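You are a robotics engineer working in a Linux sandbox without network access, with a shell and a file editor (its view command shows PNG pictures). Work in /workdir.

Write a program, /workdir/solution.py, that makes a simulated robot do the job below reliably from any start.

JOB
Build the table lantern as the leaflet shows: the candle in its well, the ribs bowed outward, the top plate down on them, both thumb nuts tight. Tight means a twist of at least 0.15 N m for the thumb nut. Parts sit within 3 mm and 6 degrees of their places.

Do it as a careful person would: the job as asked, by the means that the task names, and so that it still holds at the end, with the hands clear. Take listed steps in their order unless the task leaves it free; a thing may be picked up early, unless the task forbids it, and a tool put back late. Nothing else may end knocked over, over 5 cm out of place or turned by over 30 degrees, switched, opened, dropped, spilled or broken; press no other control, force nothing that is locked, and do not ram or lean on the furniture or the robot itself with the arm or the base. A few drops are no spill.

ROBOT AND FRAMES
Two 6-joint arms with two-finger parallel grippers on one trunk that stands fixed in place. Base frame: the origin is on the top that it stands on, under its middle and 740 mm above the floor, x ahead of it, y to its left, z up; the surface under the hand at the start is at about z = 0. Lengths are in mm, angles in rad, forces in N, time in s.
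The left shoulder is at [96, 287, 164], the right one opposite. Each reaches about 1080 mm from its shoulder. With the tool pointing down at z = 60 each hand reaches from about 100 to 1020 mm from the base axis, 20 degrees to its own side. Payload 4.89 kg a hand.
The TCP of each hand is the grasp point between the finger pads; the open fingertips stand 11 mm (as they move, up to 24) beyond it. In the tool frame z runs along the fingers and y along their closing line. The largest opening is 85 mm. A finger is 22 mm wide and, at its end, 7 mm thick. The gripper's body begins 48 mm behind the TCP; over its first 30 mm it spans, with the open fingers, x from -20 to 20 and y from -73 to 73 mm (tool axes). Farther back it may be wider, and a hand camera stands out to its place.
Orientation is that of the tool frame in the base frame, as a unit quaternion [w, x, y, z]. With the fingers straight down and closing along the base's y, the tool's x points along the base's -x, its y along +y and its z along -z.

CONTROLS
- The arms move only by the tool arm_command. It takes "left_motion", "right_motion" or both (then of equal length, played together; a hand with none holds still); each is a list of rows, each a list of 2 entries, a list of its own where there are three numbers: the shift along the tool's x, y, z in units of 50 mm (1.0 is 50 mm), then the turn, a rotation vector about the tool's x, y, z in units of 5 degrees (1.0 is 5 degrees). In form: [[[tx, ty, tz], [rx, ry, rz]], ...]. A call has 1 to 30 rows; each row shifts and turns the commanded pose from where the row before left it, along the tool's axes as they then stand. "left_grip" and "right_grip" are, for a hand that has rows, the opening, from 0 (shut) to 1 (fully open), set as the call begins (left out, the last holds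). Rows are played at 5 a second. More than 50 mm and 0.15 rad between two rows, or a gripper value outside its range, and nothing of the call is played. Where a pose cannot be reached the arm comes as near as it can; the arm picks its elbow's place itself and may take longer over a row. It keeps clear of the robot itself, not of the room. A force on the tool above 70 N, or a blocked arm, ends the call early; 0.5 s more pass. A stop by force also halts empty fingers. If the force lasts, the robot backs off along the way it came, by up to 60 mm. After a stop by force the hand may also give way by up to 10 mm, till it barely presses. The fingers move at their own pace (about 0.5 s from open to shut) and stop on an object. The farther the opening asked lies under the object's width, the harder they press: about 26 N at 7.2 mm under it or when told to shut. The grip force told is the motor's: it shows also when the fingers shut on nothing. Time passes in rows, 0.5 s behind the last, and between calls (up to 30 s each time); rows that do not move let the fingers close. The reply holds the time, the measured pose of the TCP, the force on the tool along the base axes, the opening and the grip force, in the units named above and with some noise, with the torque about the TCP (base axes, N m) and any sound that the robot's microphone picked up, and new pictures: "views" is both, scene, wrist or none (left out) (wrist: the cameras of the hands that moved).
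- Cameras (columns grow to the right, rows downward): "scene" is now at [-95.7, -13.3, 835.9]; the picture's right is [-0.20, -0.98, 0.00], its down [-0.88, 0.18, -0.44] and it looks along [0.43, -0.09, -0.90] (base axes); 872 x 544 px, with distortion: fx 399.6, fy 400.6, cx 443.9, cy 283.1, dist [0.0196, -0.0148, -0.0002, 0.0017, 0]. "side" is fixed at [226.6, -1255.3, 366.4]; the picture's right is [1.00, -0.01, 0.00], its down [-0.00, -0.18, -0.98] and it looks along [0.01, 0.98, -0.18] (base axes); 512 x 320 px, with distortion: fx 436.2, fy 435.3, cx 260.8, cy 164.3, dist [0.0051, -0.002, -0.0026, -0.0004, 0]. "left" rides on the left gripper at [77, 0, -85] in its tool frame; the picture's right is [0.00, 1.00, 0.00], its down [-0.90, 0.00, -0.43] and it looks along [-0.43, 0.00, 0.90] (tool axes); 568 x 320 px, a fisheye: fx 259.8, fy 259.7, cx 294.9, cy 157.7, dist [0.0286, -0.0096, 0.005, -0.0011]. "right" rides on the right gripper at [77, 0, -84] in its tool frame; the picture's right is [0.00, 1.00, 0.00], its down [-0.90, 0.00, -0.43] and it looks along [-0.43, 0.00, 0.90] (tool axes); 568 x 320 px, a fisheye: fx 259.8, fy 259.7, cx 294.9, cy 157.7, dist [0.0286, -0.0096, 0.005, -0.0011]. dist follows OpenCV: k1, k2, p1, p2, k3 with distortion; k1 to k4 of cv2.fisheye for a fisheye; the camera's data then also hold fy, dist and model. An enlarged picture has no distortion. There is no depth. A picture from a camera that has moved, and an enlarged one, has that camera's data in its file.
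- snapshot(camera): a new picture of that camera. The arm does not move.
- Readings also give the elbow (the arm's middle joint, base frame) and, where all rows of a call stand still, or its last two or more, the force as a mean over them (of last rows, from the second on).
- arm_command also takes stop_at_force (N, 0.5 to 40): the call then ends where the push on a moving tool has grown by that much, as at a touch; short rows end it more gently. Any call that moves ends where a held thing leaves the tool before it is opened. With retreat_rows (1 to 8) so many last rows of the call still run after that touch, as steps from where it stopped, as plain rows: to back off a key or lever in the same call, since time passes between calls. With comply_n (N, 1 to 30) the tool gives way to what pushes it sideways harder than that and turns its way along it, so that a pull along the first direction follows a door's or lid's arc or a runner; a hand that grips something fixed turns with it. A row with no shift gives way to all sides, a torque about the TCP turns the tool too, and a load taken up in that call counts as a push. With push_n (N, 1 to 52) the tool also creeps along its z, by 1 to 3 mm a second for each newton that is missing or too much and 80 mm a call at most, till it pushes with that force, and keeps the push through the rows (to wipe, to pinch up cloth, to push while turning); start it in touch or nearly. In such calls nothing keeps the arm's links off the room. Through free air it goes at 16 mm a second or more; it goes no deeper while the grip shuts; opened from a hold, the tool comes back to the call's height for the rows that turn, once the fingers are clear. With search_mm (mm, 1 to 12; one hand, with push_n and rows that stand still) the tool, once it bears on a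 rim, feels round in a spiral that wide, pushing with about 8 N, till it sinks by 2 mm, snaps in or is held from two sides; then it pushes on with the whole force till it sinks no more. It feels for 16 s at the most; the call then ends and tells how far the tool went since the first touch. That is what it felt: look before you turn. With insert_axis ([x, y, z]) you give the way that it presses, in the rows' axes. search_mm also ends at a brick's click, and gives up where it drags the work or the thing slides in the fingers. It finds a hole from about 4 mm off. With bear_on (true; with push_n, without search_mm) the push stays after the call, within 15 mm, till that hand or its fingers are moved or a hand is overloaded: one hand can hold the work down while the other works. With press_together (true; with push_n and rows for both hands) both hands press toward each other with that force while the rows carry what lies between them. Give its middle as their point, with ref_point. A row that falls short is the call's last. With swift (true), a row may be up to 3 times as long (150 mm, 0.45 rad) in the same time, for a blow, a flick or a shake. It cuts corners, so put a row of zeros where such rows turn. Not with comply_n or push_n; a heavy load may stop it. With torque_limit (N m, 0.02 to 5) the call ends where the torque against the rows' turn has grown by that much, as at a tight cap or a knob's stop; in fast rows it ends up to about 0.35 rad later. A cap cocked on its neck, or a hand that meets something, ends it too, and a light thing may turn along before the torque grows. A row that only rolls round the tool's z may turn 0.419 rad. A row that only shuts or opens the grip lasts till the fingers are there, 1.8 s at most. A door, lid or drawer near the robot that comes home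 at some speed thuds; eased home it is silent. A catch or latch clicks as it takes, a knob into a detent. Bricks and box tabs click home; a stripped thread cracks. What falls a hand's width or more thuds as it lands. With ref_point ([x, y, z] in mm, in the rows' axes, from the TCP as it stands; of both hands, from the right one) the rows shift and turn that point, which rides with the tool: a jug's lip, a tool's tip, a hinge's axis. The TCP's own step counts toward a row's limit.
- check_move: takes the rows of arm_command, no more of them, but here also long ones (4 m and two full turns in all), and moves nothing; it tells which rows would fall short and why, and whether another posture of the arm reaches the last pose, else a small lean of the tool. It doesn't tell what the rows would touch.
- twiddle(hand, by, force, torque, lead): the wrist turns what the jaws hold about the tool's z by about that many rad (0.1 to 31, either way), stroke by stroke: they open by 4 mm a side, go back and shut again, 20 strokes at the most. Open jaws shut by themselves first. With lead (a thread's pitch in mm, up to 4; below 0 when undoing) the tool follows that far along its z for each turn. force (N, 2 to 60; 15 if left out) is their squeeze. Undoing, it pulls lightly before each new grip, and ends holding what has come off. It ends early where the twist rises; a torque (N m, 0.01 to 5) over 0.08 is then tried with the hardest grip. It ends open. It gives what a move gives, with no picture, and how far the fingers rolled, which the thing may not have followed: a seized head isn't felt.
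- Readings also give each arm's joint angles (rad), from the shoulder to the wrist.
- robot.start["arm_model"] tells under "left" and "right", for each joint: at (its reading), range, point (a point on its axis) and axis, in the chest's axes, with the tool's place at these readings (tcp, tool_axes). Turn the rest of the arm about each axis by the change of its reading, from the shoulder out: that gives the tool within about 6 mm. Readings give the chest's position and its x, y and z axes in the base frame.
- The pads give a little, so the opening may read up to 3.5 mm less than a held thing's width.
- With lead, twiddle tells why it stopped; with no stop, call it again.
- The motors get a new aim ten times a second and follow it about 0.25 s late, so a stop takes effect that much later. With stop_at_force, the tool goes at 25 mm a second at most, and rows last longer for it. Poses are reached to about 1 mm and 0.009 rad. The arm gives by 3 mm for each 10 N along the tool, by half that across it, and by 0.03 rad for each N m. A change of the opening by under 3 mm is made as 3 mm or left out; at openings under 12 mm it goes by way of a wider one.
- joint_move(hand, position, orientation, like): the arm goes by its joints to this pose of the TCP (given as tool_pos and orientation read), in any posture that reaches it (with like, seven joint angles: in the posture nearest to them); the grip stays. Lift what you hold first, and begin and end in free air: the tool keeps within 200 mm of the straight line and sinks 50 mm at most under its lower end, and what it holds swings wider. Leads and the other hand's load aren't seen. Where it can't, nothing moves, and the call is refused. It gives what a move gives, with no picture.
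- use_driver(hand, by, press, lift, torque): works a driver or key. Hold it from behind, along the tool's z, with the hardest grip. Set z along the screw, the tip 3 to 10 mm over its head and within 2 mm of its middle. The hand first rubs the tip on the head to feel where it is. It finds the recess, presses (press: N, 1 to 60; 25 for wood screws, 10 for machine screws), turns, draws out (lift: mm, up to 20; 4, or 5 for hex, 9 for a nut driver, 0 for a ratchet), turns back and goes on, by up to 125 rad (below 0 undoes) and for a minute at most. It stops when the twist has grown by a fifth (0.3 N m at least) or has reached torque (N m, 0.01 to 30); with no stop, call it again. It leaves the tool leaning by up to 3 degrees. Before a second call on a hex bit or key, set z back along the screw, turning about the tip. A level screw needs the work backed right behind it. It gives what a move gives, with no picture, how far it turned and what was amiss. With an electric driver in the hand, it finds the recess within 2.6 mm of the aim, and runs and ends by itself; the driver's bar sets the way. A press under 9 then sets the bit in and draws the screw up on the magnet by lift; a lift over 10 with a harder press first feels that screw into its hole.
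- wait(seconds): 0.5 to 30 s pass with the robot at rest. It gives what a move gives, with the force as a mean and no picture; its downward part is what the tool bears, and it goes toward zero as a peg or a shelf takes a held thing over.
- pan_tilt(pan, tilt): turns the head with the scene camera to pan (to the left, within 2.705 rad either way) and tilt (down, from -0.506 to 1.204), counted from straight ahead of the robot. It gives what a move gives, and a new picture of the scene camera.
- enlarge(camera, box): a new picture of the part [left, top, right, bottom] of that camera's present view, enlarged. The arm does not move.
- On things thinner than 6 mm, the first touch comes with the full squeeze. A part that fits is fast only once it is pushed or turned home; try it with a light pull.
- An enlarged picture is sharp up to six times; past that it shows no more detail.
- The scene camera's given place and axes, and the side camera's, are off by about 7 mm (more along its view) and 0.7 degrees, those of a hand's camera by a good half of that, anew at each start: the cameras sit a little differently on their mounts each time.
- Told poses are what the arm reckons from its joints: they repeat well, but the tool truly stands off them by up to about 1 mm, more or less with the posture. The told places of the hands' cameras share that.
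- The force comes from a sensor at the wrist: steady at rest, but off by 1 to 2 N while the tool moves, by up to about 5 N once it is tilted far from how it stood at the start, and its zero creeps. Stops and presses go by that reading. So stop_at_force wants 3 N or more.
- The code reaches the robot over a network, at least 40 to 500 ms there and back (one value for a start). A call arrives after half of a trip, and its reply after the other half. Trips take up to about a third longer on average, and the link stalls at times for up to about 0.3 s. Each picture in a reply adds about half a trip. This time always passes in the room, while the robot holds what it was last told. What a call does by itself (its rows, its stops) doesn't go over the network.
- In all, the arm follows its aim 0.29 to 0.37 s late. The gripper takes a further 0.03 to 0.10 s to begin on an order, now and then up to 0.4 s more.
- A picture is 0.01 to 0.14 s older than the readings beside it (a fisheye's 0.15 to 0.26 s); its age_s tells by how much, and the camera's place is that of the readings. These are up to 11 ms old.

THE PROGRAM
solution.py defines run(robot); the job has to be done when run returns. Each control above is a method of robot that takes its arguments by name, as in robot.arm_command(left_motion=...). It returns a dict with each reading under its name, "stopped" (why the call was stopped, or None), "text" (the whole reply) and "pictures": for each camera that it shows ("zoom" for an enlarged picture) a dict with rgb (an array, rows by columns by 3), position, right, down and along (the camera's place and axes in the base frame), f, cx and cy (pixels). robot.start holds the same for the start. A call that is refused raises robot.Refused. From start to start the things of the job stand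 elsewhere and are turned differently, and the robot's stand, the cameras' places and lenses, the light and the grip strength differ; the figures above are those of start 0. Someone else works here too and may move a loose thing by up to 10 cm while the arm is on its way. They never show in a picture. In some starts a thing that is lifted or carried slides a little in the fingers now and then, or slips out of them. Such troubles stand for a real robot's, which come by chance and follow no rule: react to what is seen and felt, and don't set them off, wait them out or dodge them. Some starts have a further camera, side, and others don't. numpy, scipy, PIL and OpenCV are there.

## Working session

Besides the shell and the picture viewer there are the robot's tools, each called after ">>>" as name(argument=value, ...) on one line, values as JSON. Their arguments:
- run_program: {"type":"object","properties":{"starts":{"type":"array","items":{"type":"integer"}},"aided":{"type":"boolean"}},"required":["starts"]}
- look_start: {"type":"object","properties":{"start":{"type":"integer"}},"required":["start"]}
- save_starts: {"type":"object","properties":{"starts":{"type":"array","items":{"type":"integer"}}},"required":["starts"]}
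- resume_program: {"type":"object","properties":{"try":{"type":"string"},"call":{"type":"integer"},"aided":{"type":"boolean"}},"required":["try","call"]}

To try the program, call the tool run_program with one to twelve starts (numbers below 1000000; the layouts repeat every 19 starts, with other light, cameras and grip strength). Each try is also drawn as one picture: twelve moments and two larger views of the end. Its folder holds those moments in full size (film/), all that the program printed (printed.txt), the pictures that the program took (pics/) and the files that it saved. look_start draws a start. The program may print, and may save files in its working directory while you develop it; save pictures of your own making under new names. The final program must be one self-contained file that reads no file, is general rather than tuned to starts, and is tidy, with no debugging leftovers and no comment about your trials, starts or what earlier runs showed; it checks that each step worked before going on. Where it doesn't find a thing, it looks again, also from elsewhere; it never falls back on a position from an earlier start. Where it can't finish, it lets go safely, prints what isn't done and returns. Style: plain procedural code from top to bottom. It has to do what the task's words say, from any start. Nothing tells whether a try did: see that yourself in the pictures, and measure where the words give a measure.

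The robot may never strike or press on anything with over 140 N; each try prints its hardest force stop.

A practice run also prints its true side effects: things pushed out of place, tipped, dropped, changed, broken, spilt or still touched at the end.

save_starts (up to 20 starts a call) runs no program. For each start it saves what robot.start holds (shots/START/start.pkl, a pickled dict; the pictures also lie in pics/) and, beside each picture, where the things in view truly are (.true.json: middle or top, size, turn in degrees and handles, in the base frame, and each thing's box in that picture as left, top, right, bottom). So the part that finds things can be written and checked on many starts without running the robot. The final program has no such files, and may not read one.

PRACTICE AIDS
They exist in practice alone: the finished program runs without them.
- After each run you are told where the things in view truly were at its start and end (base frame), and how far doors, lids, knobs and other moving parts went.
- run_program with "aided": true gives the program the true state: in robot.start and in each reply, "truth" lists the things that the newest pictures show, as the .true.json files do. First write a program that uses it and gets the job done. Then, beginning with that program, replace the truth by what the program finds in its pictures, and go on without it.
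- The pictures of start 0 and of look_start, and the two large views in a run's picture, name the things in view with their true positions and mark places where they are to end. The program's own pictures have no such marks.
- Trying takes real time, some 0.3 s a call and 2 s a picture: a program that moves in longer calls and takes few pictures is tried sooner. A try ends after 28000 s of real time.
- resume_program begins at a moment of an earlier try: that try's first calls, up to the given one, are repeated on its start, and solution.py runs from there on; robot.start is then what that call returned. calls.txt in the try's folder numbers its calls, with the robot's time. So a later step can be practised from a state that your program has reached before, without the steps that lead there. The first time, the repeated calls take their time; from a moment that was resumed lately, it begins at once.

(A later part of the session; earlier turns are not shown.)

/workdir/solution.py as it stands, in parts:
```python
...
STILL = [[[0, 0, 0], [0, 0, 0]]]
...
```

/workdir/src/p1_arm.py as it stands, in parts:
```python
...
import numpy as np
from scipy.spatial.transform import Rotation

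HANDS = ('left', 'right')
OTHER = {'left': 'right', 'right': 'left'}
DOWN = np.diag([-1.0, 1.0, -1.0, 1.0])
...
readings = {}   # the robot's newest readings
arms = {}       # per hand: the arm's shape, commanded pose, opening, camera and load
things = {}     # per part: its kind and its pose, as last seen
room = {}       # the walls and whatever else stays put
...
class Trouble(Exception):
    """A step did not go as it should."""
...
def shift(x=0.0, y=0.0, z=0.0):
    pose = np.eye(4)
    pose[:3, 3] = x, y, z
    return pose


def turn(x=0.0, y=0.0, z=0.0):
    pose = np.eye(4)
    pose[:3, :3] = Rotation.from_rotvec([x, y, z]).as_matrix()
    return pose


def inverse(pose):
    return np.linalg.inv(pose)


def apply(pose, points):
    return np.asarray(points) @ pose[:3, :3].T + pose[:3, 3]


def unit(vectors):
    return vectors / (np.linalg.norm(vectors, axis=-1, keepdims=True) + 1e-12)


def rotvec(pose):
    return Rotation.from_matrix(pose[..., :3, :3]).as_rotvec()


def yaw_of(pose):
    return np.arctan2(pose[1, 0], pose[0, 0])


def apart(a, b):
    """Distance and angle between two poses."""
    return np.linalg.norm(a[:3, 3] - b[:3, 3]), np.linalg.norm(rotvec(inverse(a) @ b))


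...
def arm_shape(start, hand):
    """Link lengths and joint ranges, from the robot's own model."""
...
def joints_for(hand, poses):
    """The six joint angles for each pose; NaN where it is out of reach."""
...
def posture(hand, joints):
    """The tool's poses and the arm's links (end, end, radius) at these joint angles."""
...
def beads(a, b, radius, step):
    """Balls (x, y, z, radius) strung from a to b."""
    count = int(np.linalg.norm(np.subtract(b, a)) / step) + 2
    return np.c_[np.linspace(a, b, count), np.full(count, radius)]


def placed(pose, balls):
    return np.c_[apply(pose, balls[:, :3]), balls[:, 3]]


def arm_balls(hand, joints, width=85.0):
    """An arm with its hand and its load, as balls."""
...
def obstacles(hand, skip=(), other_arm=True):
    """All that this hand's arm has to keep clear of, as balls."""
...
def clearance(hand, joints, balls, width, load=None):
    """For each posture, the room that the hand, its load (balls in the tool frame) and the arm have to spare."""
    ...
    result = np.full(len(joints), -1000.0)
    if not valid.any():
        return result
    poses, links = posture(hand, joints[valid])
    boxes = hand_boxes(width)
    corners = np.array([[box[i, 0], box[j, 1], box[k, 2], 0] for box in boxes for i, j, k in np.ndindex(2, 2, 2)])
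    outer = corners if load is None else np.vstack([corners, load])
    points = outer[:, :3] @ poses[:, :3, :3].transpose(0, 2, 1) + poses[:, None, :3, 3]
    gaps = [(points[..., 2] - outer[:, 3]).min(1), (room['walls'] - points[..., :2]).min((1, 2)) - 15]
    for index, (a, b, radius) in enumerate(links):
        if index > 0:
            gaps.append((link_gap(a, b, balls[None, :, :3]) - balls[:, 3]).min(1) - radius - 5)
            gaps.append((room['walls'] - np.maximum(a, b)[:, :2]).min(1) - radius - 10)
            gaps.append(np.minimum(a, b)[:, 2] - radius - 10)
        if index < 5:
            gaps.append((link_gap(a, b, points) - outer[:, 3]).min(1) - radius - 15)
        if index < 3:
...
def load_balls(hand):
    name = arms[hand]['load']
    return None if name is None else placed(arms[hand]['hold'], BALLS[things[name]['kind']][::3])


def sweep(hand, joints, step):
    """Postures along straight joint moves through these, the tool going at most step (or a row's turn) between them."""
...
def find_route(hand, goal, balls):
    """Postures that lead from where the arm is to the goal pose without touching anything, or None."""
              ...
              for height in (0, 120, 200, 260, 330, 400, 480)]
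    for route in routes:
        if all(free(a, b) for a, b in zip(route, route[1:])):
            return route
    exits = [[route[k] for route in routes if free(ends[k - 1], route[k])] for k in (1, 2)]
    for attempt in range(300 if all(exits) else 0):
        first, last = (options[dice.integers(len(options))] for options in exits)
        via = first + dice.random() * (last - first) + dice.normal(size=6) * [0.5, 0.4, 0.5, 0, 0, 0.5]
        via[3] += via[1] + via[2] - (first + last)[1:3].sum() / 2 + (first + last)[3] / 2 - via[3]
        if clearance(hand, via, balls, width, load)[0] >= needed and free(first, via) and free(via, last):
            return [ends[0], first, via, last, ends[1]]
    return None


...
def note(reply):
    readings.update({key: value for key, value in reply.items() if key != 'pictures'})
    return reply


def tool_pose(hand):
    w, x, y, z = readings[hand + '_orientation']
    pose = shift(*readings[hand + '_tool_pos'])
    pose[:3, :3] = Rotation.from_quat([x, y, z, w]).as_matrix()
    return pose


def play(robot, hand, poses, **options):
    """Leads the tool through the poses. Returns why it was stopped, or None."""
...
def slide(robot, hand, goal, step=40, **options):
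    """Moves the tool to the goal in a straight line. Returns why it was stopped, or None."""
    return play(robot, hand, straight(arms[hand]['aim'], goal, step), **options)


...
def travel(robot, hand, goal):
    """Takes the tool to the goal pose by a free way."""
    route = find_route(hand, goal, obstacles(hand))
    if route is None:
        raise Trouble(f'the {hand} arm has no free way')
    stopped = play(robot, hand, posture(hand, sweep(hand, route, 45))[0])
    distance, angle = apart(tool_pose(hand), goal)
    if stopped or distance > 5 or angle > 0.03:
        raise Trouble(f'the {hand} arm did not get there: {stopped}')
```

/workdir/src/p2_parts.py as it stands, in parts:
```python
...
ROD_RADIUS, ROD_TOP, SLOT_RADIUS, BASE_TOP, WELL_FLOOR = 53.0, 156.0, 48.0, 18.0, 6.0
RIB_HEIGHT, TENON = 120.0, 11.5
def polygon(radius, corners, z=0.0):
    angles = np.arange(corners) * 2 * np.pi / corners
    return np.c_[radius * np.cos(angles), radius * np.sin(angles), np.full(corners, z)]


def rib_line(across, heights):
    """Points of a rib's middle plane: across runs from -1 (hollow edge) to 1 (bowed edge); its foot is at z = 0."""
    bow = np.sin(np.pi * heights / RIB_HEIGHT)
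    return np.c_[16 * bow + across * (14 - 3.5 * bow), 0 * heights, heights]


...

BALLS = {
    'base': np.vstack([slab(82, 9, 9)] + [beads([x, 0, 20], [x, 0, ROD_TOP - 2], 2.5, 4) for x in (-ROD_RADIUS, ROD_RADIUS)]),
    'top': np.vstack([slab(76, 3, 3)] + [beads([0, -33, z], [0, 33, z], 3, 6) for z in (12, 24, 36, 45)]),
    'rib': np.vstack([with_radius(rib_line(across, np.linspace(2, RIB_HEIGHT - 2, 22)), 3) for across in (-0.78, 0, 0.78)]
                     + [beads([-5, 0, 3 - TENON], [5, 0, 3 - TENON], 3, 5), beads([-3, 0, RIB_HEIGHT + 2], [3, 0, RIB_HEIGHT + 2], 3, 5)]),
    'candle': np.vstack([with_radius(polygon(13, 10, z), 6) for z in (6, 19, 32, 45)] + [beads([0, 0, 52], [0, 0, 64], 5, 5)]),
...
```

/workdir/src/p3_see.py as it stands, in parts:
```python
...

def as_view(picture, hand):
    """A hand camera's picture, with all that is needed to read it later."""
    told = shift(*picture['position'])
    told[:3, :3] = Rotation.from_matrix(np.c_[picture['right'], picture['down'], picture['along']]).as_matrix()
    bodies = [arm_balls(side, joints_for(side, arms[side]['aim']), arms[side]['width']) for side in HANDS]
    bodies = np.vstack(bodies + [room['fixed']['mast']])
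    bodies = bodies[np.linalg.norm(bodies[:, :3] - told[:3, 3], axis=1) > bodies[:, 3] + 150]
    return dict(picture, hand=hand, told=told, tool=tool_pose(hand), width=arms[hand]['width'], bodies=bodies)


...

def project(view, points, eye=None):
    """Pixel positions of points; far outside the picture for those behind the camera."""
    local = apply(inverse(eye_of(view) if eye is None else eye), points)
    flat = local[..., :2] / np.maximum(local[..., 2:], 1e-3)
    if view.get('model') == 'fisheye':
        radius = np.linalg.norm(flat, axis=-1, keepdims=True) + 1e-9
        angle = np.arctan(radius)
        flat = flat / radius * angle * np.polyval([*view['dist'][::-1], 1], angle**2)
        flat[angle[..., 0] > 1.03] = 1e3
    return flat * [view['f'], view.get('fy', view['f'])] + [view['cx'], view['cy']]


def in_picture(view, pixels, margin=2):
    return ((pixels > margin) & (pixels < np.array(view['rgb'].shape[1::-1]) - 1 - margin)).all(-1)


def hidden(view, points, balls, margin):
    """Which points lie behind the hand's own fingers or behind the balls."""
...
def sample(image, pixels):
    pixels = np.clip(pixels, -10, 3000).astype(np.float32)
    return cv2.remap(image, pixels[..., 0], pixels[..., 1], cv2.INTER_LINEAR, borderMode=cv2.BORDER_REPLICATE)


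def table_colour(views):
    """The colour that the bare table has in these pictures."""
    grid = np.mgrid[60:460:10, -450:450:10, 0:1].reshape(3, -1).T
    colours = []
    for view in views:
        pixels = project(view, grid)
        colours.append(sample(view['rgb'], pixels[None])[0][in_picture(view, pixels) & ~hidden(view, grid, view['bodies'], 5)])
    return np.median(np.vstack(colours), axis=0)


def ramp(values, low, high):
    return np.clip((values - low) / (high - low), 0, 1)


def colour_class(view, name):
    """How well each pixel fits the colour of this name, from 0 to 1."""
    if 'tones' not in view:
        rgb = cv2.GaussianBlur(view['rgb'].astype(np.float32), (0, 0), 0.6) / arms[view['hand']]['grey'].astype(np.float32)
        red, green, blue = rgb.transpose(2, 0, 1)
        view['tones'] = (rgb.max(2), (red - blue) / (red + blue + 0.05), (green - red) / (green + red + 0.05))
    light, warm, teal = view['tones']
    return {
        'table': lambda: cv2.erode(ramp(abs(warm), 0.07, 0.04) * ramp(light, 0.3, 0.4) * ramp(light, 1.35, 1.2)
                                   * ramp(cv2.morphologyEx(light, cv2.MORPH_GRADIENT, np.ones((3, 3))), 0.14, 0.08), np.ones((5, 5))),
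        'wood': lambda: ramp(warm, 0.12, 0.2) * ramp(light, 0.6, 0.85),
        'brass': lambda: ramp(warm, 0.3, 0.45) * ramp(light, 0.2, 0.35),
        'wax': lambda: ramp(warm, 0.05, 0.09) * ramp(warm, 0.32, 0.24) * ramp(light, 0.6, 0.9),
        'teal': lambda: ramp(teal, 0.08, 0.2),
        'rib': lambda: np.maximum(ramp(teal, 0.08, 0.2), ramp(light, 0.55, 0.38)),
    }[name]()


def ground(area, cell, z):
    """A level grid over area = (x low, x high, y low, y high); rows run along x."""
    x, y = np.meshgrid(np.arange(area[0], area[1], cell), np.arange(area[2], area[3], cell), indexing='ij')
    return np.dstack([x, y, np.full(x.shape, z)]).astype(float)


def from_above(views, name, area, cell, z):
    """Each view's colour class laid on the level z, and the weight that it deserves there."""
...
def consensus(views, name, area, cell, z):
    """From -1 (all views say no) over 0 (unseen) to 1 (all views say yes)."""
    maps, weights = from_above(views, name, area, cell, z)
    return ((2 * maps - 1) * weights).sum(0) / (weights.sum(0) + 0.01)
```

View /workdir/tmp/a.png

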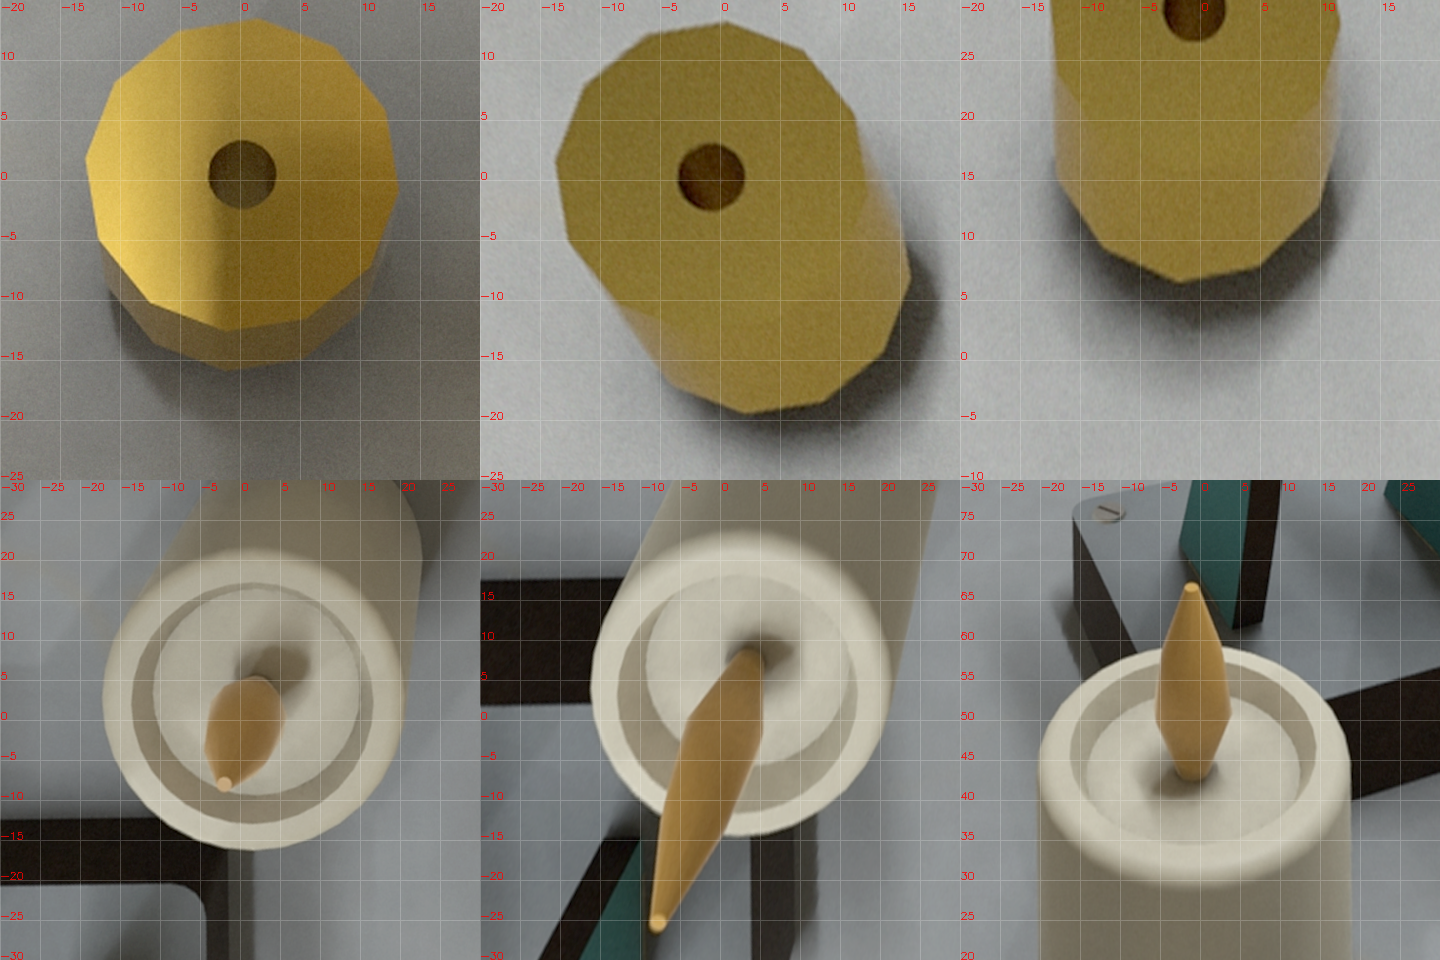

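```bash
cd /workdir; python3 - <<'E'
s=open('src/p1_arm.py').read()
s=s.replace("gaps = [(points[..., 2] - outer[:, 3]).min(1), (room","gaps = [8 * (points[..., 2] - outer[:, 3]).min(1), (room")
s=s.replace("""        via[3] += via[1] + via[2] - (first + last)[1:3].sum() / 2 + (first + last)[3] / 2 - via[3]
""","""        via[3] = via[1] + via[2] + (first + last)[1:4] @ [-0.5, -0.5, 0.5]
""")
s=s.replace("""    stopped = play(robot, hand, posture(hand, sweep(hand, route, 45))[0])
""","""    stopped = play(robot, hand, [*posture(hand, sweep(hand, route, 45))[0], goal])
""")
s+='''def make_room(robot, hand, poses):
    """Parks the other arm, if it is where this one needs to be for these poses."""
    other = OTHER[hand]
    joints = joints_for(hand, [arms[hand]['aim'], *poses])
    needed = np.vstack([arm_balls(hand, posture) for posture in [*joints, *np.linspace(joints[0], joints[1], 5)[1:-1]]])

    def gap(joints):
        balls = arm_balls(other, joints)
        return (cdist(balls[:, :3], needed[:, :3]) - balls[:, 3:] - needed[:, 3]).min()

    now = joints_for(other, arms[other]['aim'])[0]
    if gap(now) > 40:
        return
    parks = np.array([[heading, lean, elbow, lean + elbow, np.pi / 2, np.clip(now[5], -1.5, 1.5)]
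                      for heading in np.arange(-2.0, 2.01, 0.2)
                      for lean, elbow in ((0.1, 1.3), (0.05, 0.8), (-0.25, 1.5), (-0.3, 0.9), (-0.6, 1.5), (0.4, 0.5))])
    balls = obstacles(other)
    parks = parks[clearance(other, parks, balls, arms[other]['width'], load_balls(other)) > 10]
    merits = np.array([min(gap(park), 90) - 15 * abs(park - now)[:3].sum() for park in parks])
    for index in np.argsort(-merits)[:6]:
        goal = posture(other, parks[index])[0][0]
        if gap(parks[index]) > gap(now) and find_route(other, goal, balls) is not None:
            return travel(robot, other, goal)


def go(robot, hand, goal, later=()):
    make_room(robot, hand, [goal, *later])
    travel(robot, hand, goal)


def room_at(hand, poses, width, skip=(), load=None):
    """The least clearance at these tool poses, given that the other arm can make way."""
    return clearance(hand, joints_for(hand, poses), obstacles(hand, skip, other_arm=False), width, load).min()


def effort(hand, pose):
    """How far the arm's joints are from this pose."""
    joints = joints_for(hand, [arms[hand]['aim'], pose])
    return np.nan_to_num(abs(joints[1] - joints[0]) @ [2, 1, 1, 0, 1, 0.5], nan=100)


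'''
s=s.replace("from scipy.spatial.transform","from scipy.spatial.distance import cdist\nfrom scipy.spatial.transform")
open('src/p1_arm.py','w').write(s)

s=open('src/p2_parts.py').read()
s=s[:s.index("BALLS = {")]+'''def edge(a, b, face, behind, colour, step):
    """Rows of: a point on the edge, its direction, the normal of the face on its left, that of the face
    which has to be turned away for the edge to show, and the mix of colours in which the left side is brighter."""
    count = int(np.ceil(np.linalg.norm(b - a) / step))
    return [np.r_[a + (b - a) * (k + 0.5) / count, unit(b - a), face, behind, colour] for k in range(count)]


def outline(corners, face, colour, step):
    """The edges of a flat face, from its corners (anticlockwise; clockwise for a hole)."""
    return [row for a, b in zip(corners, np.roll(corners, -1, 0)) for row in edge(a, b, face, np.zeros(3), colour, step)]


def silhouette(rings, colour, step):
    """The edges that may bound a solid, from its cross-sections (anticlockwise, bottom to top)."""
    rings = np.array([0 * rings[0] + rings[0].mean(0), *rings, 0 * rings[-1] + rings[-1].mean(0)])
    quads = np.stack([rings[:-1], np.roll(rings[:-1], -1, 1), np.roll(rings[1:], -1, 1), rings[1:]])
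    faces = unit(np.cross(quads[2] - quads[0], quads[3] - quads[1]))
    beside = [np.roll(faces, 1, 0), np.roll(faces, -1, 1), np.roll(faces, -1, 0), np.roll(faces, 1, 1)]
    return [row for side, k, j in np.ndindex(quads.shape[:3]) if faces[k, j] @ beside[side][k, j] < 0.9999
            for row in edge(quads[side, k, j], quads[(side + 1) % 4, k, j], faces[k, j], beside[side][k, j], colour, step)]


def rectangle(length, width, z):
    return np.array([[-1, -1, 0], [1, -1, 0], [1, 1, 0], [-1, 1, 0]]) * [length / 2, width / 2, 0] + [0, 0, z]


def slot(index):
    """The pose, in the base's frame, of the rib that stands in this slot."""
    return turn(z=np.pi / 6 + index * np.pi / 3) @ shift(SLOT_RADIUS, 0, BASE_TOP)


def plate_edges(radius, z, hole, slot_length, slot_width):
    rows = outline(polygon(radius, 6, z), UP, WOOD, 4) + outline(polygon(hole, 6, z)[::-1], UP, WOOD, 5)
    for index in range(6):
        rows += outline(apply(slot(index), rectangle(slot_length, slot_width, z - BASE_TOP))[::-1], UP, WOOD, 4)
    return rows


def rib_edges():
    heights = np.linspace(0, RIB_HEIGHT, 25)
    hollow, bowed, half = rib_line(-1, heights), rib_line(1, heights), np.array([0, 3, 0])
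    rows = silhouette(np.stack([hollow - half, bowed - half, bowed + half, hollow + half], 1), DARK, 2.5)
    for side in (-1, 1):
        corners = np.vstack([bowed, hollow[::-1]]) + side * half
        rows += outline(corners[::-side], [0, side, 0], TEAL, 5)
        for centre in rib_line(0, RIB_HEIGHT * np.linspace(0.26, 0.74, 5)):
            rows += outline(polygon(2.5, 8)[::side, [0, 2, 1]] + centre + side * half, [0, side, 0], TEAL, 5)
    return rows


UP = np.array([0, 0, 1.0])
WOOD, TEAL, BRASS, FLAME, DARK, ANY = np.array([[0.7, 0.3, -0.6], [-1, 0.5, 0.5], [0.3, 0, -0.9], [0.5, 0, -0.8],
                                                [-0.5, -0.4, -0.4], [0, 0, 0]])
EDGES = {
    'base': np.array(plate_edges(82, BASE_TOP, 23.2, 16.4, 6.3)),
    'top': np.array(plate_edges(76, 6, 26.06, 11.9, 6.8)
                    + [row for x in (-ROD_RADIUS, ROD_RADIUS) for row in outline(polygon(2.85, 12, 6)[::-1] + [x, 0, 0], UP, WOOD, 3)]),
    'rib': np.array(rib_edges()),
    'candle': np.array(silhouette([polygon(radius, 48, z) for radius, z in ((19, 0), (19, 46), (17.5, 48))], ANY, 3)
                       + outline(polygon(15, 36, 48)[::-1], UP, ANY, 3)
                       + silhouette([polygon(radius, 24, z) for radius, z in ((2.2, 45), (4.7, 53.5), (3.8, 61), (1, 69))], FLAME, 1.5)),
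    'nut': np.array(silhouette([polygon(13, 12, 6), polygon(13, 12, 15)], BRASS, 1.5)
                    + outline(polygon(2.8, 24, 15)[::-1], UP, -DARK, 1)),
}
'''+s[s.index("BALLS = {"):]
open('src/p2_parts.py','w').write(s)

s=open('src/p3_see.py').read()
a=s.index("def as_view"); b=s.index("def project")
s=s[:a]+'''def camera_pose(picture):
    pose = shift(*picture['position'])
    pose[:3, :3] = Rotation.from_matrix(np.c_[picture['right'], picture['down'], picture['along']]).as_matrix()
    return pose


def present_view(hand):
    """The hand camera as it stands now, without a picture."""
    tool = tool_pose(hand)
    bodies = [arm_balls(side, joints_for(side, arms[side]['aim']), arms[side]['width']) for side in HANDS]
    bodies = np.vstack(bodies + [room['fixed']['mast']])
    bodies = bodies[np.linalg.norm(bodies[:, :3] - (tool @ arms[hand]['mount'])[:3, 3], axis=1) > bodies[:, 3] + 150]
    return dict(arms[hand]['lens'], hand=hand, tool=tool, width=arms[hand]['width'], bodies=bodies)


def as_view(picture, hand):
    """A hand camera's picture. Its axes tell the tool's orientation more finely than the readings do."""
    view = dict(present_view(hand), model=None, fy=picture['f'])
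    view.update(picture)
    view['tool'][:3, :3] = camera_pose(picture)[:3, :3] @ arms[hand]['told mount'][:3, :3].T
    return view


def snapshot(robot, hand):
    return as_view(robot.snapshot(camera=hand)['pictures'][hand], hand)


def close_up(robot, hand, points):
    """An enlarged picture of these points, or None if they are out of sight."""
    view = present_view(hand)
    pixels = project(view, points)
    pixels = pixels[in_picture(view, pixels)]
    if len(pixels) < len(points) / 4:
        return None
    middle = (pixels.min(0) + pixels.max(0)) / 2
    half = max(np.ptp(pixels, axis=0).max() / 2 + 14, 40)
    box = np.clip([middle - half, middle + half], 0, view['rgb'].shape[1::-1]).astype(int)
    return as_view(robot.enlarge(camera=hand, box=box.ravel().tolist())['pictures']['zoom'], hand)


def eye_of(view):
    return view['tool'] @ arms[view['hand']]['mount']


'''+s[b:]
a=s.index("def table_colour"); b=s.index("def ramp")
s=s[:a]+'''def table_colour(view):
    """The colour that the bare table has in this picture: of the large surfaces it is the least warm."""
    grid = ground((40, 560, -560, 560), 10, 0).reshape(-1, 3)
    pixels = project(view, grid)
    colours = sample(view['rgb'], pixels[None])[0].astype(np.float32)
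    colours = colours[in_picture(view, pixels) & (colours.min(1) > 60) & (np.ptp(colours, axis=1) < 0.3 * colours.max(1))]
    if len(colours) < 20:
        return np.full(3, 140, np.float32)
    order = np.argsort(colours[:, 0] / colours[:, 2])
    return np.median(colours[order[len(order) // 8:len(order) * 5 // 8]], axis=0)


'''+s[b:]
s=s.replace("arms[view['hand']]['grey'].astype(np.float32)","table_colour(view)")
s+='''# ---------------------------------------------------------------- measuring a part by its edges

def nudge(six):
    return shift(*six[:3]) @ turn(*six[3:])


def find_edges(view, eye, edges, pose, balls, reach):
    """Searches across the edges that should show. Returns their points (in the part's frame), the pixels where
    they were found, the direction across each, pixels per mm there, and whether the find is a clear one."""
    towards = unit(apply(inverse(pose), eye[:3, 3]) - edges[:, :3])
    edges = edges[((edges[:, 6:9] * towards).sum(1) > 0.03) & ((edges[:, 9:12] * towards).sum(1) <= 0.03)]
    points = apply(pose, edges[:, :3])
    shown = in_picture(view, project(view, points, eye), 4) & ~hidden(view, points, balls, 0.7)
    edges, points = edges[shown], points[shown]
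    if len(edges) == 0:
        return None
    pixels = project(view, points, eye)
    along = unit(project(view, points + 0.1 * edges[:, 3:6] @ pose[:3, :3].T, eye) - pixels)
    outward = along[:, ::-1] * [-1, 1]
    scale = view['f'] / np.linalg.norm(points - eye[:3, 3], axis=1)
    span = max(2.5, reach * np.median(scale))
    steps = np.arange(-span - 0.5, span + 1, 0.5)
    line = pixels[:, None] + steps[:, None] * outward[:, None]
    image = cv2.GaussianBlur(view['rgb'].astype(np.float32), (0, 0), 0.7 + 0.15 * np.median(scale))
    fall = -2 * np.gradient(np.mean([sample(image, line + k * along[:, None]) for k in (-2, 0, 2)], axis=0), axis=1)
    colour = edges[:, None, 12:]
    strength = np.where(colour.any(2), (fall * colour).sum(2), 0.6 * np.linalg.norm(fall, axis=2))
    peaks = (strength[:, 1:-1] >= strength[:, :-2]) & (strength[:, 1:-1] > strength[:, 2:])
    best = (peaks * np.sqrt(strength[:, 1:-1].clip(0)) * np.exp(-0.5 * (steps[1:-1] / span)**2)).argmax(1)
    before, at, after = (strength[np.arange(len(edges)), best + k] for k in range(3))
    offset = steps[best + 1] + 0.25 * np.clip((after - before) / (2 * at - before - after + 1e-6), -1, 1)
    clear = peaks[np.arange(len(edges)), best] & (at > 1.5)
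    return edges[:, :3], pixels + offset[:, None] * outward, outward, scale, clear


def fit_edges(views, kind, guess, slack, reach, balls=np.zeros((0, 4)), mount_slack=None):
    """The pose near the guess at which the part's edges lie on those in the pictures, the share of its edges that do,
    and how far the camera's mount is off. The slacks say how far each of six numbers may stray."""
    slack = np.r_[slack, np.zeros(6) if mount_slack is None else mount_slack]
    free = np.flatnonzero(slack)
    change = np.zeros(12)

    def misses(change):
        pose, mount = guess @ nudge(change[:6]), nudge(change[6:])
        return np.concatenate([((project(view, apply(pose, points), eye_of(view) @ mount) - pixels) * outward).sum(1) / scale
                               for view, (points, pixels, outward, scale, _) in finds])

    for window in (reach, reach, reach * 0.6, reach * 0.35, 0.9, 0.6):
        finds = [(view, find_edges(view, eye_of(view) @ nudge(change[6:]), EDGES[kind], guess @ nudge(change[:6]), balls, window))
                 for view in views]
        finds = [(view, found) for view, found in finds if found is not None]
        if not finds:
            return guess, 0.0, np.eye(4)
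        clear = np.concatenate([found[4] for _, found in finds])
        miss = misses(change)
        slopes = np.array([(misses(change + 1e-3 * slack[k] * np.eye(12)[k]) - miss) * 1e3 for k in free]).T
        step = np.zeros(len(free))
        for tolerance in window * np.array([1, 0.6, 0.4, 0.3, 0.2, 0.2]):
            weights = clear / (1 + ((miss + slopes @ step) / tolerance)**2)**2 / (0.3 + 0.2 * window)**2
            weighted = slopes.T * weights
            step = -np.linalg.solve(weighted @ slopes + np.eye(len(free)), weighted @ miss + change[free] / slack[free])
        change[free] += step * slack[free]
    share = (clear & (abs(misses(change)) < 0.3)).sum() / max(len(clear), 40)
    return guess @ nudge(change[:6]), share, nudge(change[6:])


# ---------------------------------------------------------------- finding parts on the table

TABLE = (-40, 800, -660, 800)


def patch(inside, size, cell=2.0):
    """The points of a square of this half size for which inside(x, y) holds."""
    points = ground((-size, size + 1, -size, size + 1), cell, 0).reshape(-1, 3)
    return points[inside(points[:, 0], points[:, 1])]


def hexagon_radius(x, y):
    return np.max([abs(x * np.cos(a) + y * np.sin(a)) for a in np.radians([30, 90, 150])], axis=0) / np.cos(np.pi / 6)


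def ring(low, high, radius=np.hypot):
    return patch(lambda x, y: (radius(x, y) >= low) & (radius(x, y) <= high), high)


def rib_slice(z, low, high):
    (hollow, _, _), (bowed, _, _) = rib_line(np.array([-1, 1]), np.array([z, z]) - BASE_TOP)
    return patch(lambda x, y: (np.maximum(abs(y), 2 + np.maximum(hollow - x, x - bowed)) >= low)
                 & (np.maximum(abs(y), 2 + np.maximum(hollow - x, x - bowed)) <= high), 50, 1.0)


# Per kind: the turns to try, and terms of colour class, level, points and weight.
PATTERNS = {
    'base': (np.radians(np.arange(0, 60, 5)), [('wood', 18, ring(60, 80, hexagon_radius), 0.4), ('wood', 18, ring(0, 40), 0.2),
                                               ('wood', 18, ring(84, 96, hexagon_radius), -0.4)]),
    'top': (np.radians(np.arange(0, 60, 5)), [('wood', 6, ring(56, 74, hexagon_radius), 0.4), ('wood', 6, ring(0, 18), -0.2),
                                              ('wood', 6, ring(78, 90, hexagon_radius), -0.4)]),
    'nut': ([0], [('brass', 12, ring(4, 11), 0.5), ('brass', 12, ring(19, 26), -0.3), ('brass', 12, ring(15, 19), -0.2)]),
    'candle': ([0], [('wax', 47, ring(8, 18), 0.4), ('wax', 47, ring(24, 40), -0.45), ('wood', 55, ring(0, 3), 0.15)]),
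    'rib': (np.radians(np.arange(0, 360, 10)),
            [term for z in (78, 108, 134) for term in (('rib', z, rib_slice(z, 0, 2), 0.13), ('rib', z, rib_slice(z, 8, 16), -0.13),
                                                       ('teal', z, rib_slice(z, 0, 2), 0.05))]),
}


def best_matches(maps, terms, yaws, area, cell, count, spacing):
    """The best places and turns for a pattern, as (score, pose), at least spacing apart."""
    scores = []
    for yaw in yaws:
        score = 0
        for name, z, points, weight in terms:
            cells = np.round(apply(turn(z=yaw), points)[:, :2] / cell).astype(int)
            size = abs(cells).max()
            kernel = np.zeros((2 * size + 1, 2 * size + 1), np.float32)
            np.add.at(kernel, tuple((cells + size).T), weight / len(cells))
            score = score + cv2.filter2D(maps[name, z], -1, kernel, borderType=cv2.BORDER_CONSTANT)
        scores.append(score)
    best, turns = np.max(scores, axis=0), np.argmax(scores, axis=0)
    grid = ground(area, cell, 0)
    matches = []
    for _ in range(count):
        where = np.unravel_index(best.argmax(), best.shape)
        matches.append((best[where], shift(*grid[where]) @ turn(z=yaws[turns[where]])))
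        best[np.linalg.norm(grid - grid[where], axis=2) < spacing] = -1
    return matches


def spot(views, kind, count, area=None):
    """Where parts of this kind most likely stand: (score, pose), the best first."""
    yaws, terms = PATTERNS[kind]
    area = area or (TABLE[0], room['walls'][0], TABLE[2], room['walls'][1])
    maps = {(name, z): consensus(views, name, area, 2.5, z) for name, z, _, _ in terms}
    matches = best_matches(maps, terms, yaws, area, 2.5, count, 80 if kind in ('base', 'top') else 28)
    return [(score, shift(z=BASE_TOP * (kind == 'rib')) @ pose) for score, pose in matches]


def map_room(views):
    """Takes the walls to stand where the table is last seen, and finds the leaflets that lean in front of them."""
    maps, weights = from_above(views, 'table', TABLE, 4, 0)
    bare = (maps * (weights > 0.05)).max(0).astype(np.float32)
    grid = ground(TABLE, 4, 0)
    for axis in (0, 1):
        lines = np.flatnonzero((bare > 0.5).sum(1 - axis) > 50)
        room['walls'][axis] = max(room['walls'][axis], np.moveaxis(grid, axis, 0)[lines.max(initial=0), 0, axis])
    terms = [('table', 0, patch(lambda x, y: (x > 0) & (x < 90) & (abs(y) < 214), 214, 4), -0.5),
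             ('table', 0, patch(lambda x, y: (x < 0) & (x > -25) & (abs(y) < 214), 214, 4), 0.35),
             ('table', 0, patch(lambda x, y: (x > 0) & (x < 30) & (abs(y) > 214), 240, 4), 0.15)]
    seen = weights.max(0) > 0.05
    matches = best_matches({('table', 0): (2 * bare - 1) * seen}, terms, np.radians(np.arange(-30, 31, 2)), TABLE, 4, 3, 380)
    room['fixed'] = {key: balls for key, balls in room['fixed'].items() if not key.startswith('leaflet')}
    for index, (score, pose) in enumerate(matches):
        if score > 0.45 and pose[0, 3] < room['walls'][0] - 100:
            sheet = [beads([18, y, 8], [160, y, 256], 14, 20) for y in np.linspace(-202, 202, 22)]
            sides = [beads([x, y, 8], [160, y, 256], 14, 20) for y in (-202, 202) for x in (80, 140, 200)]
            room['fixed'][f'leaflet {index}'] = placed(pose, np.vstack(sheet + sides))
    return matches


'''
open('src/p3_see.py','w').write(s)
E
cat > src/p4_look.py <<'E'
# ---------------------------------------------------------------- looking round

def get_ready(robot):
    """Learns the arms and cameras from the first readings, and lifts both hands."""
    note(robot.start)
    for hand in HANDS:
        picture = robot.start['pictures'][hand]
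        mount = inverse(tool_pose(hand)) @ camera_pose(picture)
        arms[hand] = arm_shape(robot.start, hand)
        arms[hand].update({'aim': tool_pose(hand), 'width': 85.0, 'load': None, 'lens': picture,
                           'mount': mount, 'told mount': mount})
    balls = np.vstack([arm_balls(hand, joints_for(hand, arms[hand]['aim'])) for hand in HANDS])
    room['walls'] = np.maximum((balls[:, :2] + balls[:, 3:]).max(0) - 30, [570, 530])
    room['fixed'] = {'mast': np.vstack([beads([-10, 0, 0], [-10, 0, 50], 72, 30), beads([-20, 0, 70], [-110, 0, 840], 45, 30)])}
    for hand in HANDS:
        aim = arms[hand]['aim']
        slide(robot, hand, shift(z=max(360 - aim[2, 3], 5)) @ aim, **{hand + '_grip': 1.0})


def viewpoint(hand, point, height, yaw):
    """The tool's pose, fingers down at this height, from which its camera sees the point well ahead of the fingers."""
    ahead = 0.22 * (height + 85 - point[2]) - 77
    return shift(point[0], point[1], height) @ turn(z=yaw) @ shift(-ahead) @ DOWN


def look_over(robot, point, height, yaws, hands=HANDS):
    """Takes a hand to where it sees the point from above. Returns that hand, or None if neither can."""
    options = []
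    for hand in hands:
        for yaw in yaws:
            for rise in (0, 60):
                pose = viewpoint(hand, point, height + rise, yaw)
                spare = room_at(hand, [pose], arms[hand]['width'], load=load_balls(hand))
                if spare > 5:
                    options.append((min(spare, 30) / 10 - effort(hand, pose) - rise / 30, hand, pose))
    for _, hand, pose in sorted(options, key=lambda option: -option[0])[:4]:
        make_room(robot, hand, [pose])
        if find_route(hand, pose, obstacles(hand)) is not None:
            travel(robot, hand, pose)
            return hand
    return None


def points_of(name):
    return apply(things[name]['pose'], EDGES[things[name]['kind']][:, :3])


def calibrate(robot, hand):
    """Finds how the camera truly sits on the hand, from looks at the base from several sides. Returns wide pictures too."""
    centre = things['base']['pose'][:3, 3]
    now = joints_for(hand, arms[hand]['aim'])[0]
    close, wide = [], []
    for roll, aside in np.array([(-2.4, 0), (-0.8, 0), (0.8, 0), (2.4, 0), (2.4, 90)]) * [1 if now[5] < 0 else -1, 1]:
        for height in (260, 310, 360):
            joints = joints_for(hand, shift(*centre[:2], height) @ DOWN)[0]
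            pose = posture(hand, [*joints[:5], roll])[0][0]
            pose = max((pose @ shift(y=way * aside) for way in (-1, 1)), key=lambda pose: room_at(hand, [pose], 85))
            if room_at(hand, [pose], 85) > 5:
                go(robot, hand, pose)
                close.append(close_up(robot, hand, points_of('base')))
                wide.append(snapshot(robot, hand))
                break
    if len(close) < 3:
        raise Trouble(f'the {hand} hand cannot look at the base')
    for reach in (9, 2):
        pose, share, mount = fit_edges(close, 'base', things['base']['pose'], [20, 20, 0.3, 0.002, 0.002, 0.2], reach,
                                       mount_slack=[4, 4, 4, 0.01, 0.01, 0.01])
        things['base']['pose'] = shift(*pose[:2, 3]) @ turn(z=yaw_of(pose))
        arms[hand]['mount'] = arms[hand]['mount'] @ mount
    return close, wide, share


E
cat > dev/e8.py <<'E'
import pickle
def run(robot):
    np.set_printoptions(suppress=True, precision=3, linewidth=160)
    log = open('log.txt', 'w')
    get_ready(robot)
    views = []
    for point, yaws, hand in (([330, -250, 0], [-1.57], 'right'), ([380, -250, 0], [0], 'right'), ([380, 200, 0], [0], 'left'), ([330, 200, 0], [1.57, 1.2, 2], 'left')):
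        got = look_over(robot, point, 400, yaws, [hand])
        print(point, got, arms[hand]['aim'][:3, 3], file=log)
        if got: views.append(snapshot(robot, hand))
    print([(round(s, 2), p[:2, 3], np.degrees(yaw_of(p)).round()) for s, p in map_room(views)], room['walls'], file=log)
    m = spot(views, 'base', 2)
    print([(round(s, 2), p[:2, 3], np.degrees(yaw_of(p)).round()) for s, p in m], file=log)
    things['base'] = dict(kind='base', pose=m[0][1])
    out = dict(first=list(views), guess=m[0][1])
    for hand in HANDS[::-1]:
        close, wide, share = calibrate(robot, hand)
        d = inverse(arms[hand]['told mount']) @ arms[hand]['mount']
        print(hand, len(close), share, things['base']['pose'][:2, 3], np.degrees(yaw_of(things['base']['pose'])), d[:3, 3], np.degrees(rotvec(d)), readings['clock'], file=log)
        d = inverse(arms[hand]['aim']) @ tool_pose(hand)
        print('  aim error', d[:3, 3], np.degrees(rotvec(d)), file=log)
        out[hand] = close, wide
    out.update(arms=arms, room=room, things=things)
    pickle.dump(out, open('log.pkl', 'wb'))
E
cat src/p[1-4]*.py dev/e8.py > solution.py; time python3 -c "
import solution as S
print({k:v.shape for k,v in S.EDGES.items()},{k:v.shape for k,v in S.BALLS.items()})"
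```

```text
{'base': (240, 15), 'top': (235, 15), 'rib': (1220, 15), 'candle': (3012, 15), 'nut': (408, 15)} {'base': (184, 4), 'top': (166, 4), 'rib': (73, 4), 'candle': (44, 4), 'nut': (11, 4)}
real	0m0.447s
user	0m0.510s
sys	0m0.064s
```

>>> run_program(starts=[14,12], aided=true)

```text
start 14: the program crashed; ended at 36 s after 22 calls; force stops 0; side effects: none; picture: runs/011_start14/film.png
truly, at the start (base frame, mm): lantern base middle [211.0, 127.0, 78.0], turned 54.0 degrees; electric candle middle [87.0, 276.0, 35.0], turned -87.0 degrees; lantern rib middle [220.0, 327.0, 75.0], turned 90.0 degrees; lantern rib middle [265.0, 327.0, 75.0], turned 90.0 degrees; lantern rib middle [310.0, 327.0, 75.0], turned 90.0 degrees; lantern rib middle [220.0, -27.0, 75.0], turned -90.0 degrees; lantern rib middle [265.0, -27.0, 75.0], turned -90.0 degrees; lantern rib middle [310.0, -27.0, 75.0], turned -90.0 degrees; top plate middle [230.0, -170.0, 24.0], turned -96.0 degrees; thumb nut middle [151.0, 337.0, 8.0], turned 15.0 degrees; thumb nut middle [361.0, 351.0, 8.0], turned -116.0 degrees; axle cap middle [290.0, -370.0, 9.0], turned -90.0 degrees; green gear middle [305.0, -455.0, 10.0], turned 180.0 degrees; leaflet middle [529.0, 150.0, 133.0], turned -90.0 degrees; axle cap middle [230.0, -375.0, 9.0], turned -90.0 degrees; leaflet middle [529.0, -650.0, 133.0], turned -90.0 degrees
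truly, at the end (base frame, mm): lantern base middle [211.0, 127.0, 78.0], turned 54.0 degrees; electric candle middle [87.0, 276.0, 35.0], turned -87.0 degrees; lantern rib middle [220.0, 327.0, 75.0], turned 90.0 degrees; lantern rib middle [265.0, 327.0, 75.0], turned 90.0 degrees; lantern rib middle [310.0, 327.0, 75.0], turned 90.0 degrees; lantern rib middle [220.0, -27.0, 75.0], turned -90.0 degrees; lantern rib middle [265.0, -27.0, 75.0], turned -90.0 degrees; lantern rib middle [310.0, -27.0, 75.0], turned -90.0 degrees; top plate middle [230.0, -170.0, 24.0], turned -96.0 degrees; thumb nut middle [151.0, 337.0, 8.0], turned 15.0 degrees; thumb nut middle [361.0, 351.0, 8.0], turned -116.0 degrees; leaflet middle [529.0, 150.0, 133.0], turned -90.0 degrees
Traceback (most recent call last):
  File "solution.py", line 872, in run
    close, wide, share = calibrate(robot, hand)
                         ~~~~~~~~~^^^^^^^^^^^^^
  File "solution.py", line 847, in calibrate
    raise Trouble(f'the {hand} hand cannot look at the base')
<run_path>.Trouble: the left hand cannot look at the base

start 12: the program ran to its end; ended at 65 s after 38 calls; force stops 0; side effects: none; picture: runs/011_start12/film.png
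truly, at the start (base frame, mm): lantern base middle [362.0, 39.0, 78.0], turned 77.0 degrees; electric candle middle [402.0, 328.0, 35.0], turned -179.0 degrees; lantern rib middle [320.0, 176.0, 75.0], turned 90.0 degrees; lantern rib middle [365.0, 176.0, 75.0], turned 90.0 degrees; lantern rib middle [410.0, 176.0, 75.0], turned 90.0 degrees; lantern rib middle [320.0, -177.0, 75.0], turned -90.0 degrees; lantern rib middle [365.0, -177.0, 75.0], turned -90.0 degrees; lantern rib middle [410.0, -177.0, 75.0], turned -90.0 degrees; top plate middle [423.0, -343.0, 24.0], turned -175.0 degrees; thumb nut middle [371.0, 268.0, 8.0], turned -74.0 degrees; thumb nut middle [124.0, 280.0, 8.0], turned 96.0 degrees; leaflet middle [609.0, 71.0, 133.0], turned -95.0 degrees
truly, at the end (base frame, mm): lantern base middle [362.0, 39.0, 78.0], turned 77.0 degrees; electric candle middle [402.0, 328.0, 35.0], turned -179.0 degrees; lantern rib middle [320.0, 176.0, 75.0], turned 90.0 degrees; lantern rib middle [365.0, 176.0, 75.0], turned 90.0 degrees; lantern rib middle [410.0, 176.0, 75.0], turned 90.0 degrees; lantern rib middle [320.0, -177.0, 75.0], turned -90.0 degrees; lantern rib middle [365.0, -177.0, 75.0], turned -90.0 degrees; lantern rib middle [410.0, -177.0, 75.0], turned -90.0 degrees; top plate middle [423.0, -343.0, 24.0], turned -175.0 degrees; thumb nut middle [371.0, 268.0, 8.0], turned -74.0 degrees; thumb nut middle [124.0, 280.0, 8.0], turned 96.0 degrees; leaflet middle [609.0, 71.0, 133.0], turned -95.0 degrees
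```

```bash
cd /workdir; cat runs/011_*/log.txt
```

```text
[330, -250, 0] right [ 329.976 -220.3    400.   ]
[380, -250, 0] right [ 350.3 -250.   400. ]
[380, 200, 0] None [515.7 222.8 360. ]
[330, 200, 0] None [515.7 222.8 360. ]
[(np.float32(0.88), array([496., 132.]), np.float64(-8.0)), (np.float32(0.67), array([ 720., -392.]), np.float64(4.0)), (np.float32(0.46), array([ 316., -428.]), np.float64(-18.0))] [732. 530.]
[(np.float32(0.92), array([357.5,  40. ]), np.float64(15.0)), (np.float32(0.23), array([ 420. , -342.5]), np.float64(0.0))]
right 5 0.9883333333333333 [361.8    39.185] 17.12111209590142 [-3.654  0.717  1.921] [-0.245  0.158  0.259] 36.8
  aim error [ 0.221 -0.701 -0.3  ] [-0.     0.    -0.003]
left 5 0.9875 [362.385  39.476] 17.138527629933236 [-1.177 -2.366  4.047] [0.478 0.189 0.115] 63.6
  aim error [-0.47   0.582  0.5  ] [ 0.343  0.021 -0.105]
[330, -250, 0] right [ 329.976 -220.3    400.   ]
[380, -250, 0] right [ 350.3 -250.   400. ]
[380, 200, 0] None [281.  382.9 360. ]
[330, 200, 0] None [281.  382.9 360. ]
[(np.float32(0.84), array([408., 152.]), np.float64(2.0)), (np.float32(0.7), array([500., 524.]), np.float64(-30.0)), (np.float32(0.65), array([ 628., -300.]), np.float64(4.0))] [636. 530.]
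[(np.float32(0.72), array([202.5, 130. ]), np.float64(55.0)), (np.float32(0.51), array([ 237.5, -162.5]), np.float64(15.0))]
right 5 0.985 [210.466 126.885] 53.886405687833054 [-2.996  5.565  3.799] [-0.164 -0.08   0.23 ] 35.8
  aim error [-0.476  0.173  0.5  ] [-0.094 -0.132  0.116]
```

```bash
cd /workdir; cat > dev/e9.py <<'E'
def run(robot):
    np.set_printoptions(suppress=True, precision=2, linewidth=160)
    log = open('log.txt', 'w')
    get_ready(robot)
    h = 'right'
    def err(tag):
        note(robot.wait(seconds=0.5))
        p = tool_pose(h); q = posture(h, np.delete(readings[h + '_joint angles'], 2))[0][0]
        print(tag, p[:3, 3] - arms[h]['aim'][:3, 3], np.degrees(rotvec(p @ inverse(arms[h]['aim']))), q[:3, 3] - arms[h]['aim'][:3, 3], np.degrees(rotvec(q @ inverse(arms[h]['aim']))), file=log)
    for x, y, yaw in ((300, -100, 0.3), (250, 50, 2.0), (400, -300, -1)):
        P = shift(x, y, 300) @ turn(z=yaw) @ DOWN
        go(robot, h, P); err('travel')
        for k in range(2):
            slide(robot, h, shift(z=-10) @ arms[h]['aim'], 2); err(' slow')
        q = Rotation.from_matrix(P[:3, :3]).as_quat()
        r = note(robot.joint_move(hand=h, position=P[:3, 3].tolist(), orientation=[q[3], *q[:3]], like=readings[h + '_joint angles']))
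        arms[h]['aim'] = P; err('joint'); 
        if x == 300: print(r['text'], file=log)
        for step in (2, 2, 1, 1, 5, 5):
            slide(robot, h, shift(z=-10) @ arms[h]['aim'], step); err(' slow %d' % step)
        slide(robot, h, shift(0.5, 0.3, 0) @ arms[h]['aim'], 2); err(' side')
        slide(robot, h, shift(z=-3) @ arms[h]['aim'], 1); err(' 3')
        slide(robot, h, shift(z=-10) @ arms[h]['aim'], 2, stop_at_force=6); err(' saf')
    print(robot.check_move(right_motion=STILL)['text'], file=log)
E
cat src/p[1-4]*.py dev/e9.py > solution.py
```

```text
(no output)
```

>>> run_program(starts=[0], aided=true)

```text
start 0: the program ran to its end; ended at 144 s after 81 calls; force stops 0; side effects: none; picture: runs/012_start0/film.png
truly, at the start (base frame, mm): lantern base middle [242.0, 20.0, 78.0], turned -153.0 degrees; electric candle middle [393.0, 296.0, 35.0], turned 33.0 degrees; lantern rib middle [270.0, 226.0, 75.0], turned 90.0 degrees; lantern rib middle [315.0, 226.0, 75.0], turned 90.0 degrees; lantern rib middle [360.0, 226.0, 75.0], turned 90.0 degrees; lantern rib middle [270.0, -127.0, 75.0], turned -90.0 degrees; lantern rib middle [315.0, -127.0, 75.0], turned -90.0 degrees; lantern rib middle [360.0, -127.0, 75.0], turned -90.0 degrees; top plate middle [242.0, -310.0, 24.0], turned 177.0 degrees; thumb nut middle [170.0, 161.0, 8.0], turned -126.0 degrees; thumb nut middle [184.0, 228.0, 8.0], turned -90.0 degrees; leaflet middle [543.0, -7.0, 133.0], turned -87.0 degrees
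truly, at the end (base frame, mm): lantern base middle [242.0, 20.0, 78.0], turned -153.0 degrees; electric candle middle [393.0, 296.0, 35.0], turned 33.0 degrees; lantern rib middle [270.0, 226.0, 75.0], turned 90.0 degrees; lantern rib middle [315.0, 226.0, 75.0], turned 90.0 degrees; lantern rib middle [360.0, 226.0, 75.0], turned 90.0 degrees; lantern rib middle [270.0, -127.0, 75.0], turned -90.0 degrees; lantern rib middle [315.0, -127.0, 75.0], turned -90.0 degrees; lantern rib middle [360.0, -127.0, 75.0], turned -90.0 degrees; top plate middle [242.0, -310.0, 24.0], turned 177.0 degrees; thumb nut middle [170.0, 161.0, 8.0], turned -126.0 degrees; thumb nut middle [184.0, 228.0, 8.0], turned -90.0 degrees; axle cap middle [340.0, -470.0, 9.0], turned -90.0 degrees; axle cap middle [280.0, -475.0, 9.0], turned -90.0 degrees; green gear middle [355.0, -555.0, 10.0], turned 180.0 degrees; leaflet middle [543.0, -7.0, 133.0], turned -87.0 degrees; blue gear middle [265.0, -560.0, 10.0], turned 110.0 degrees
```

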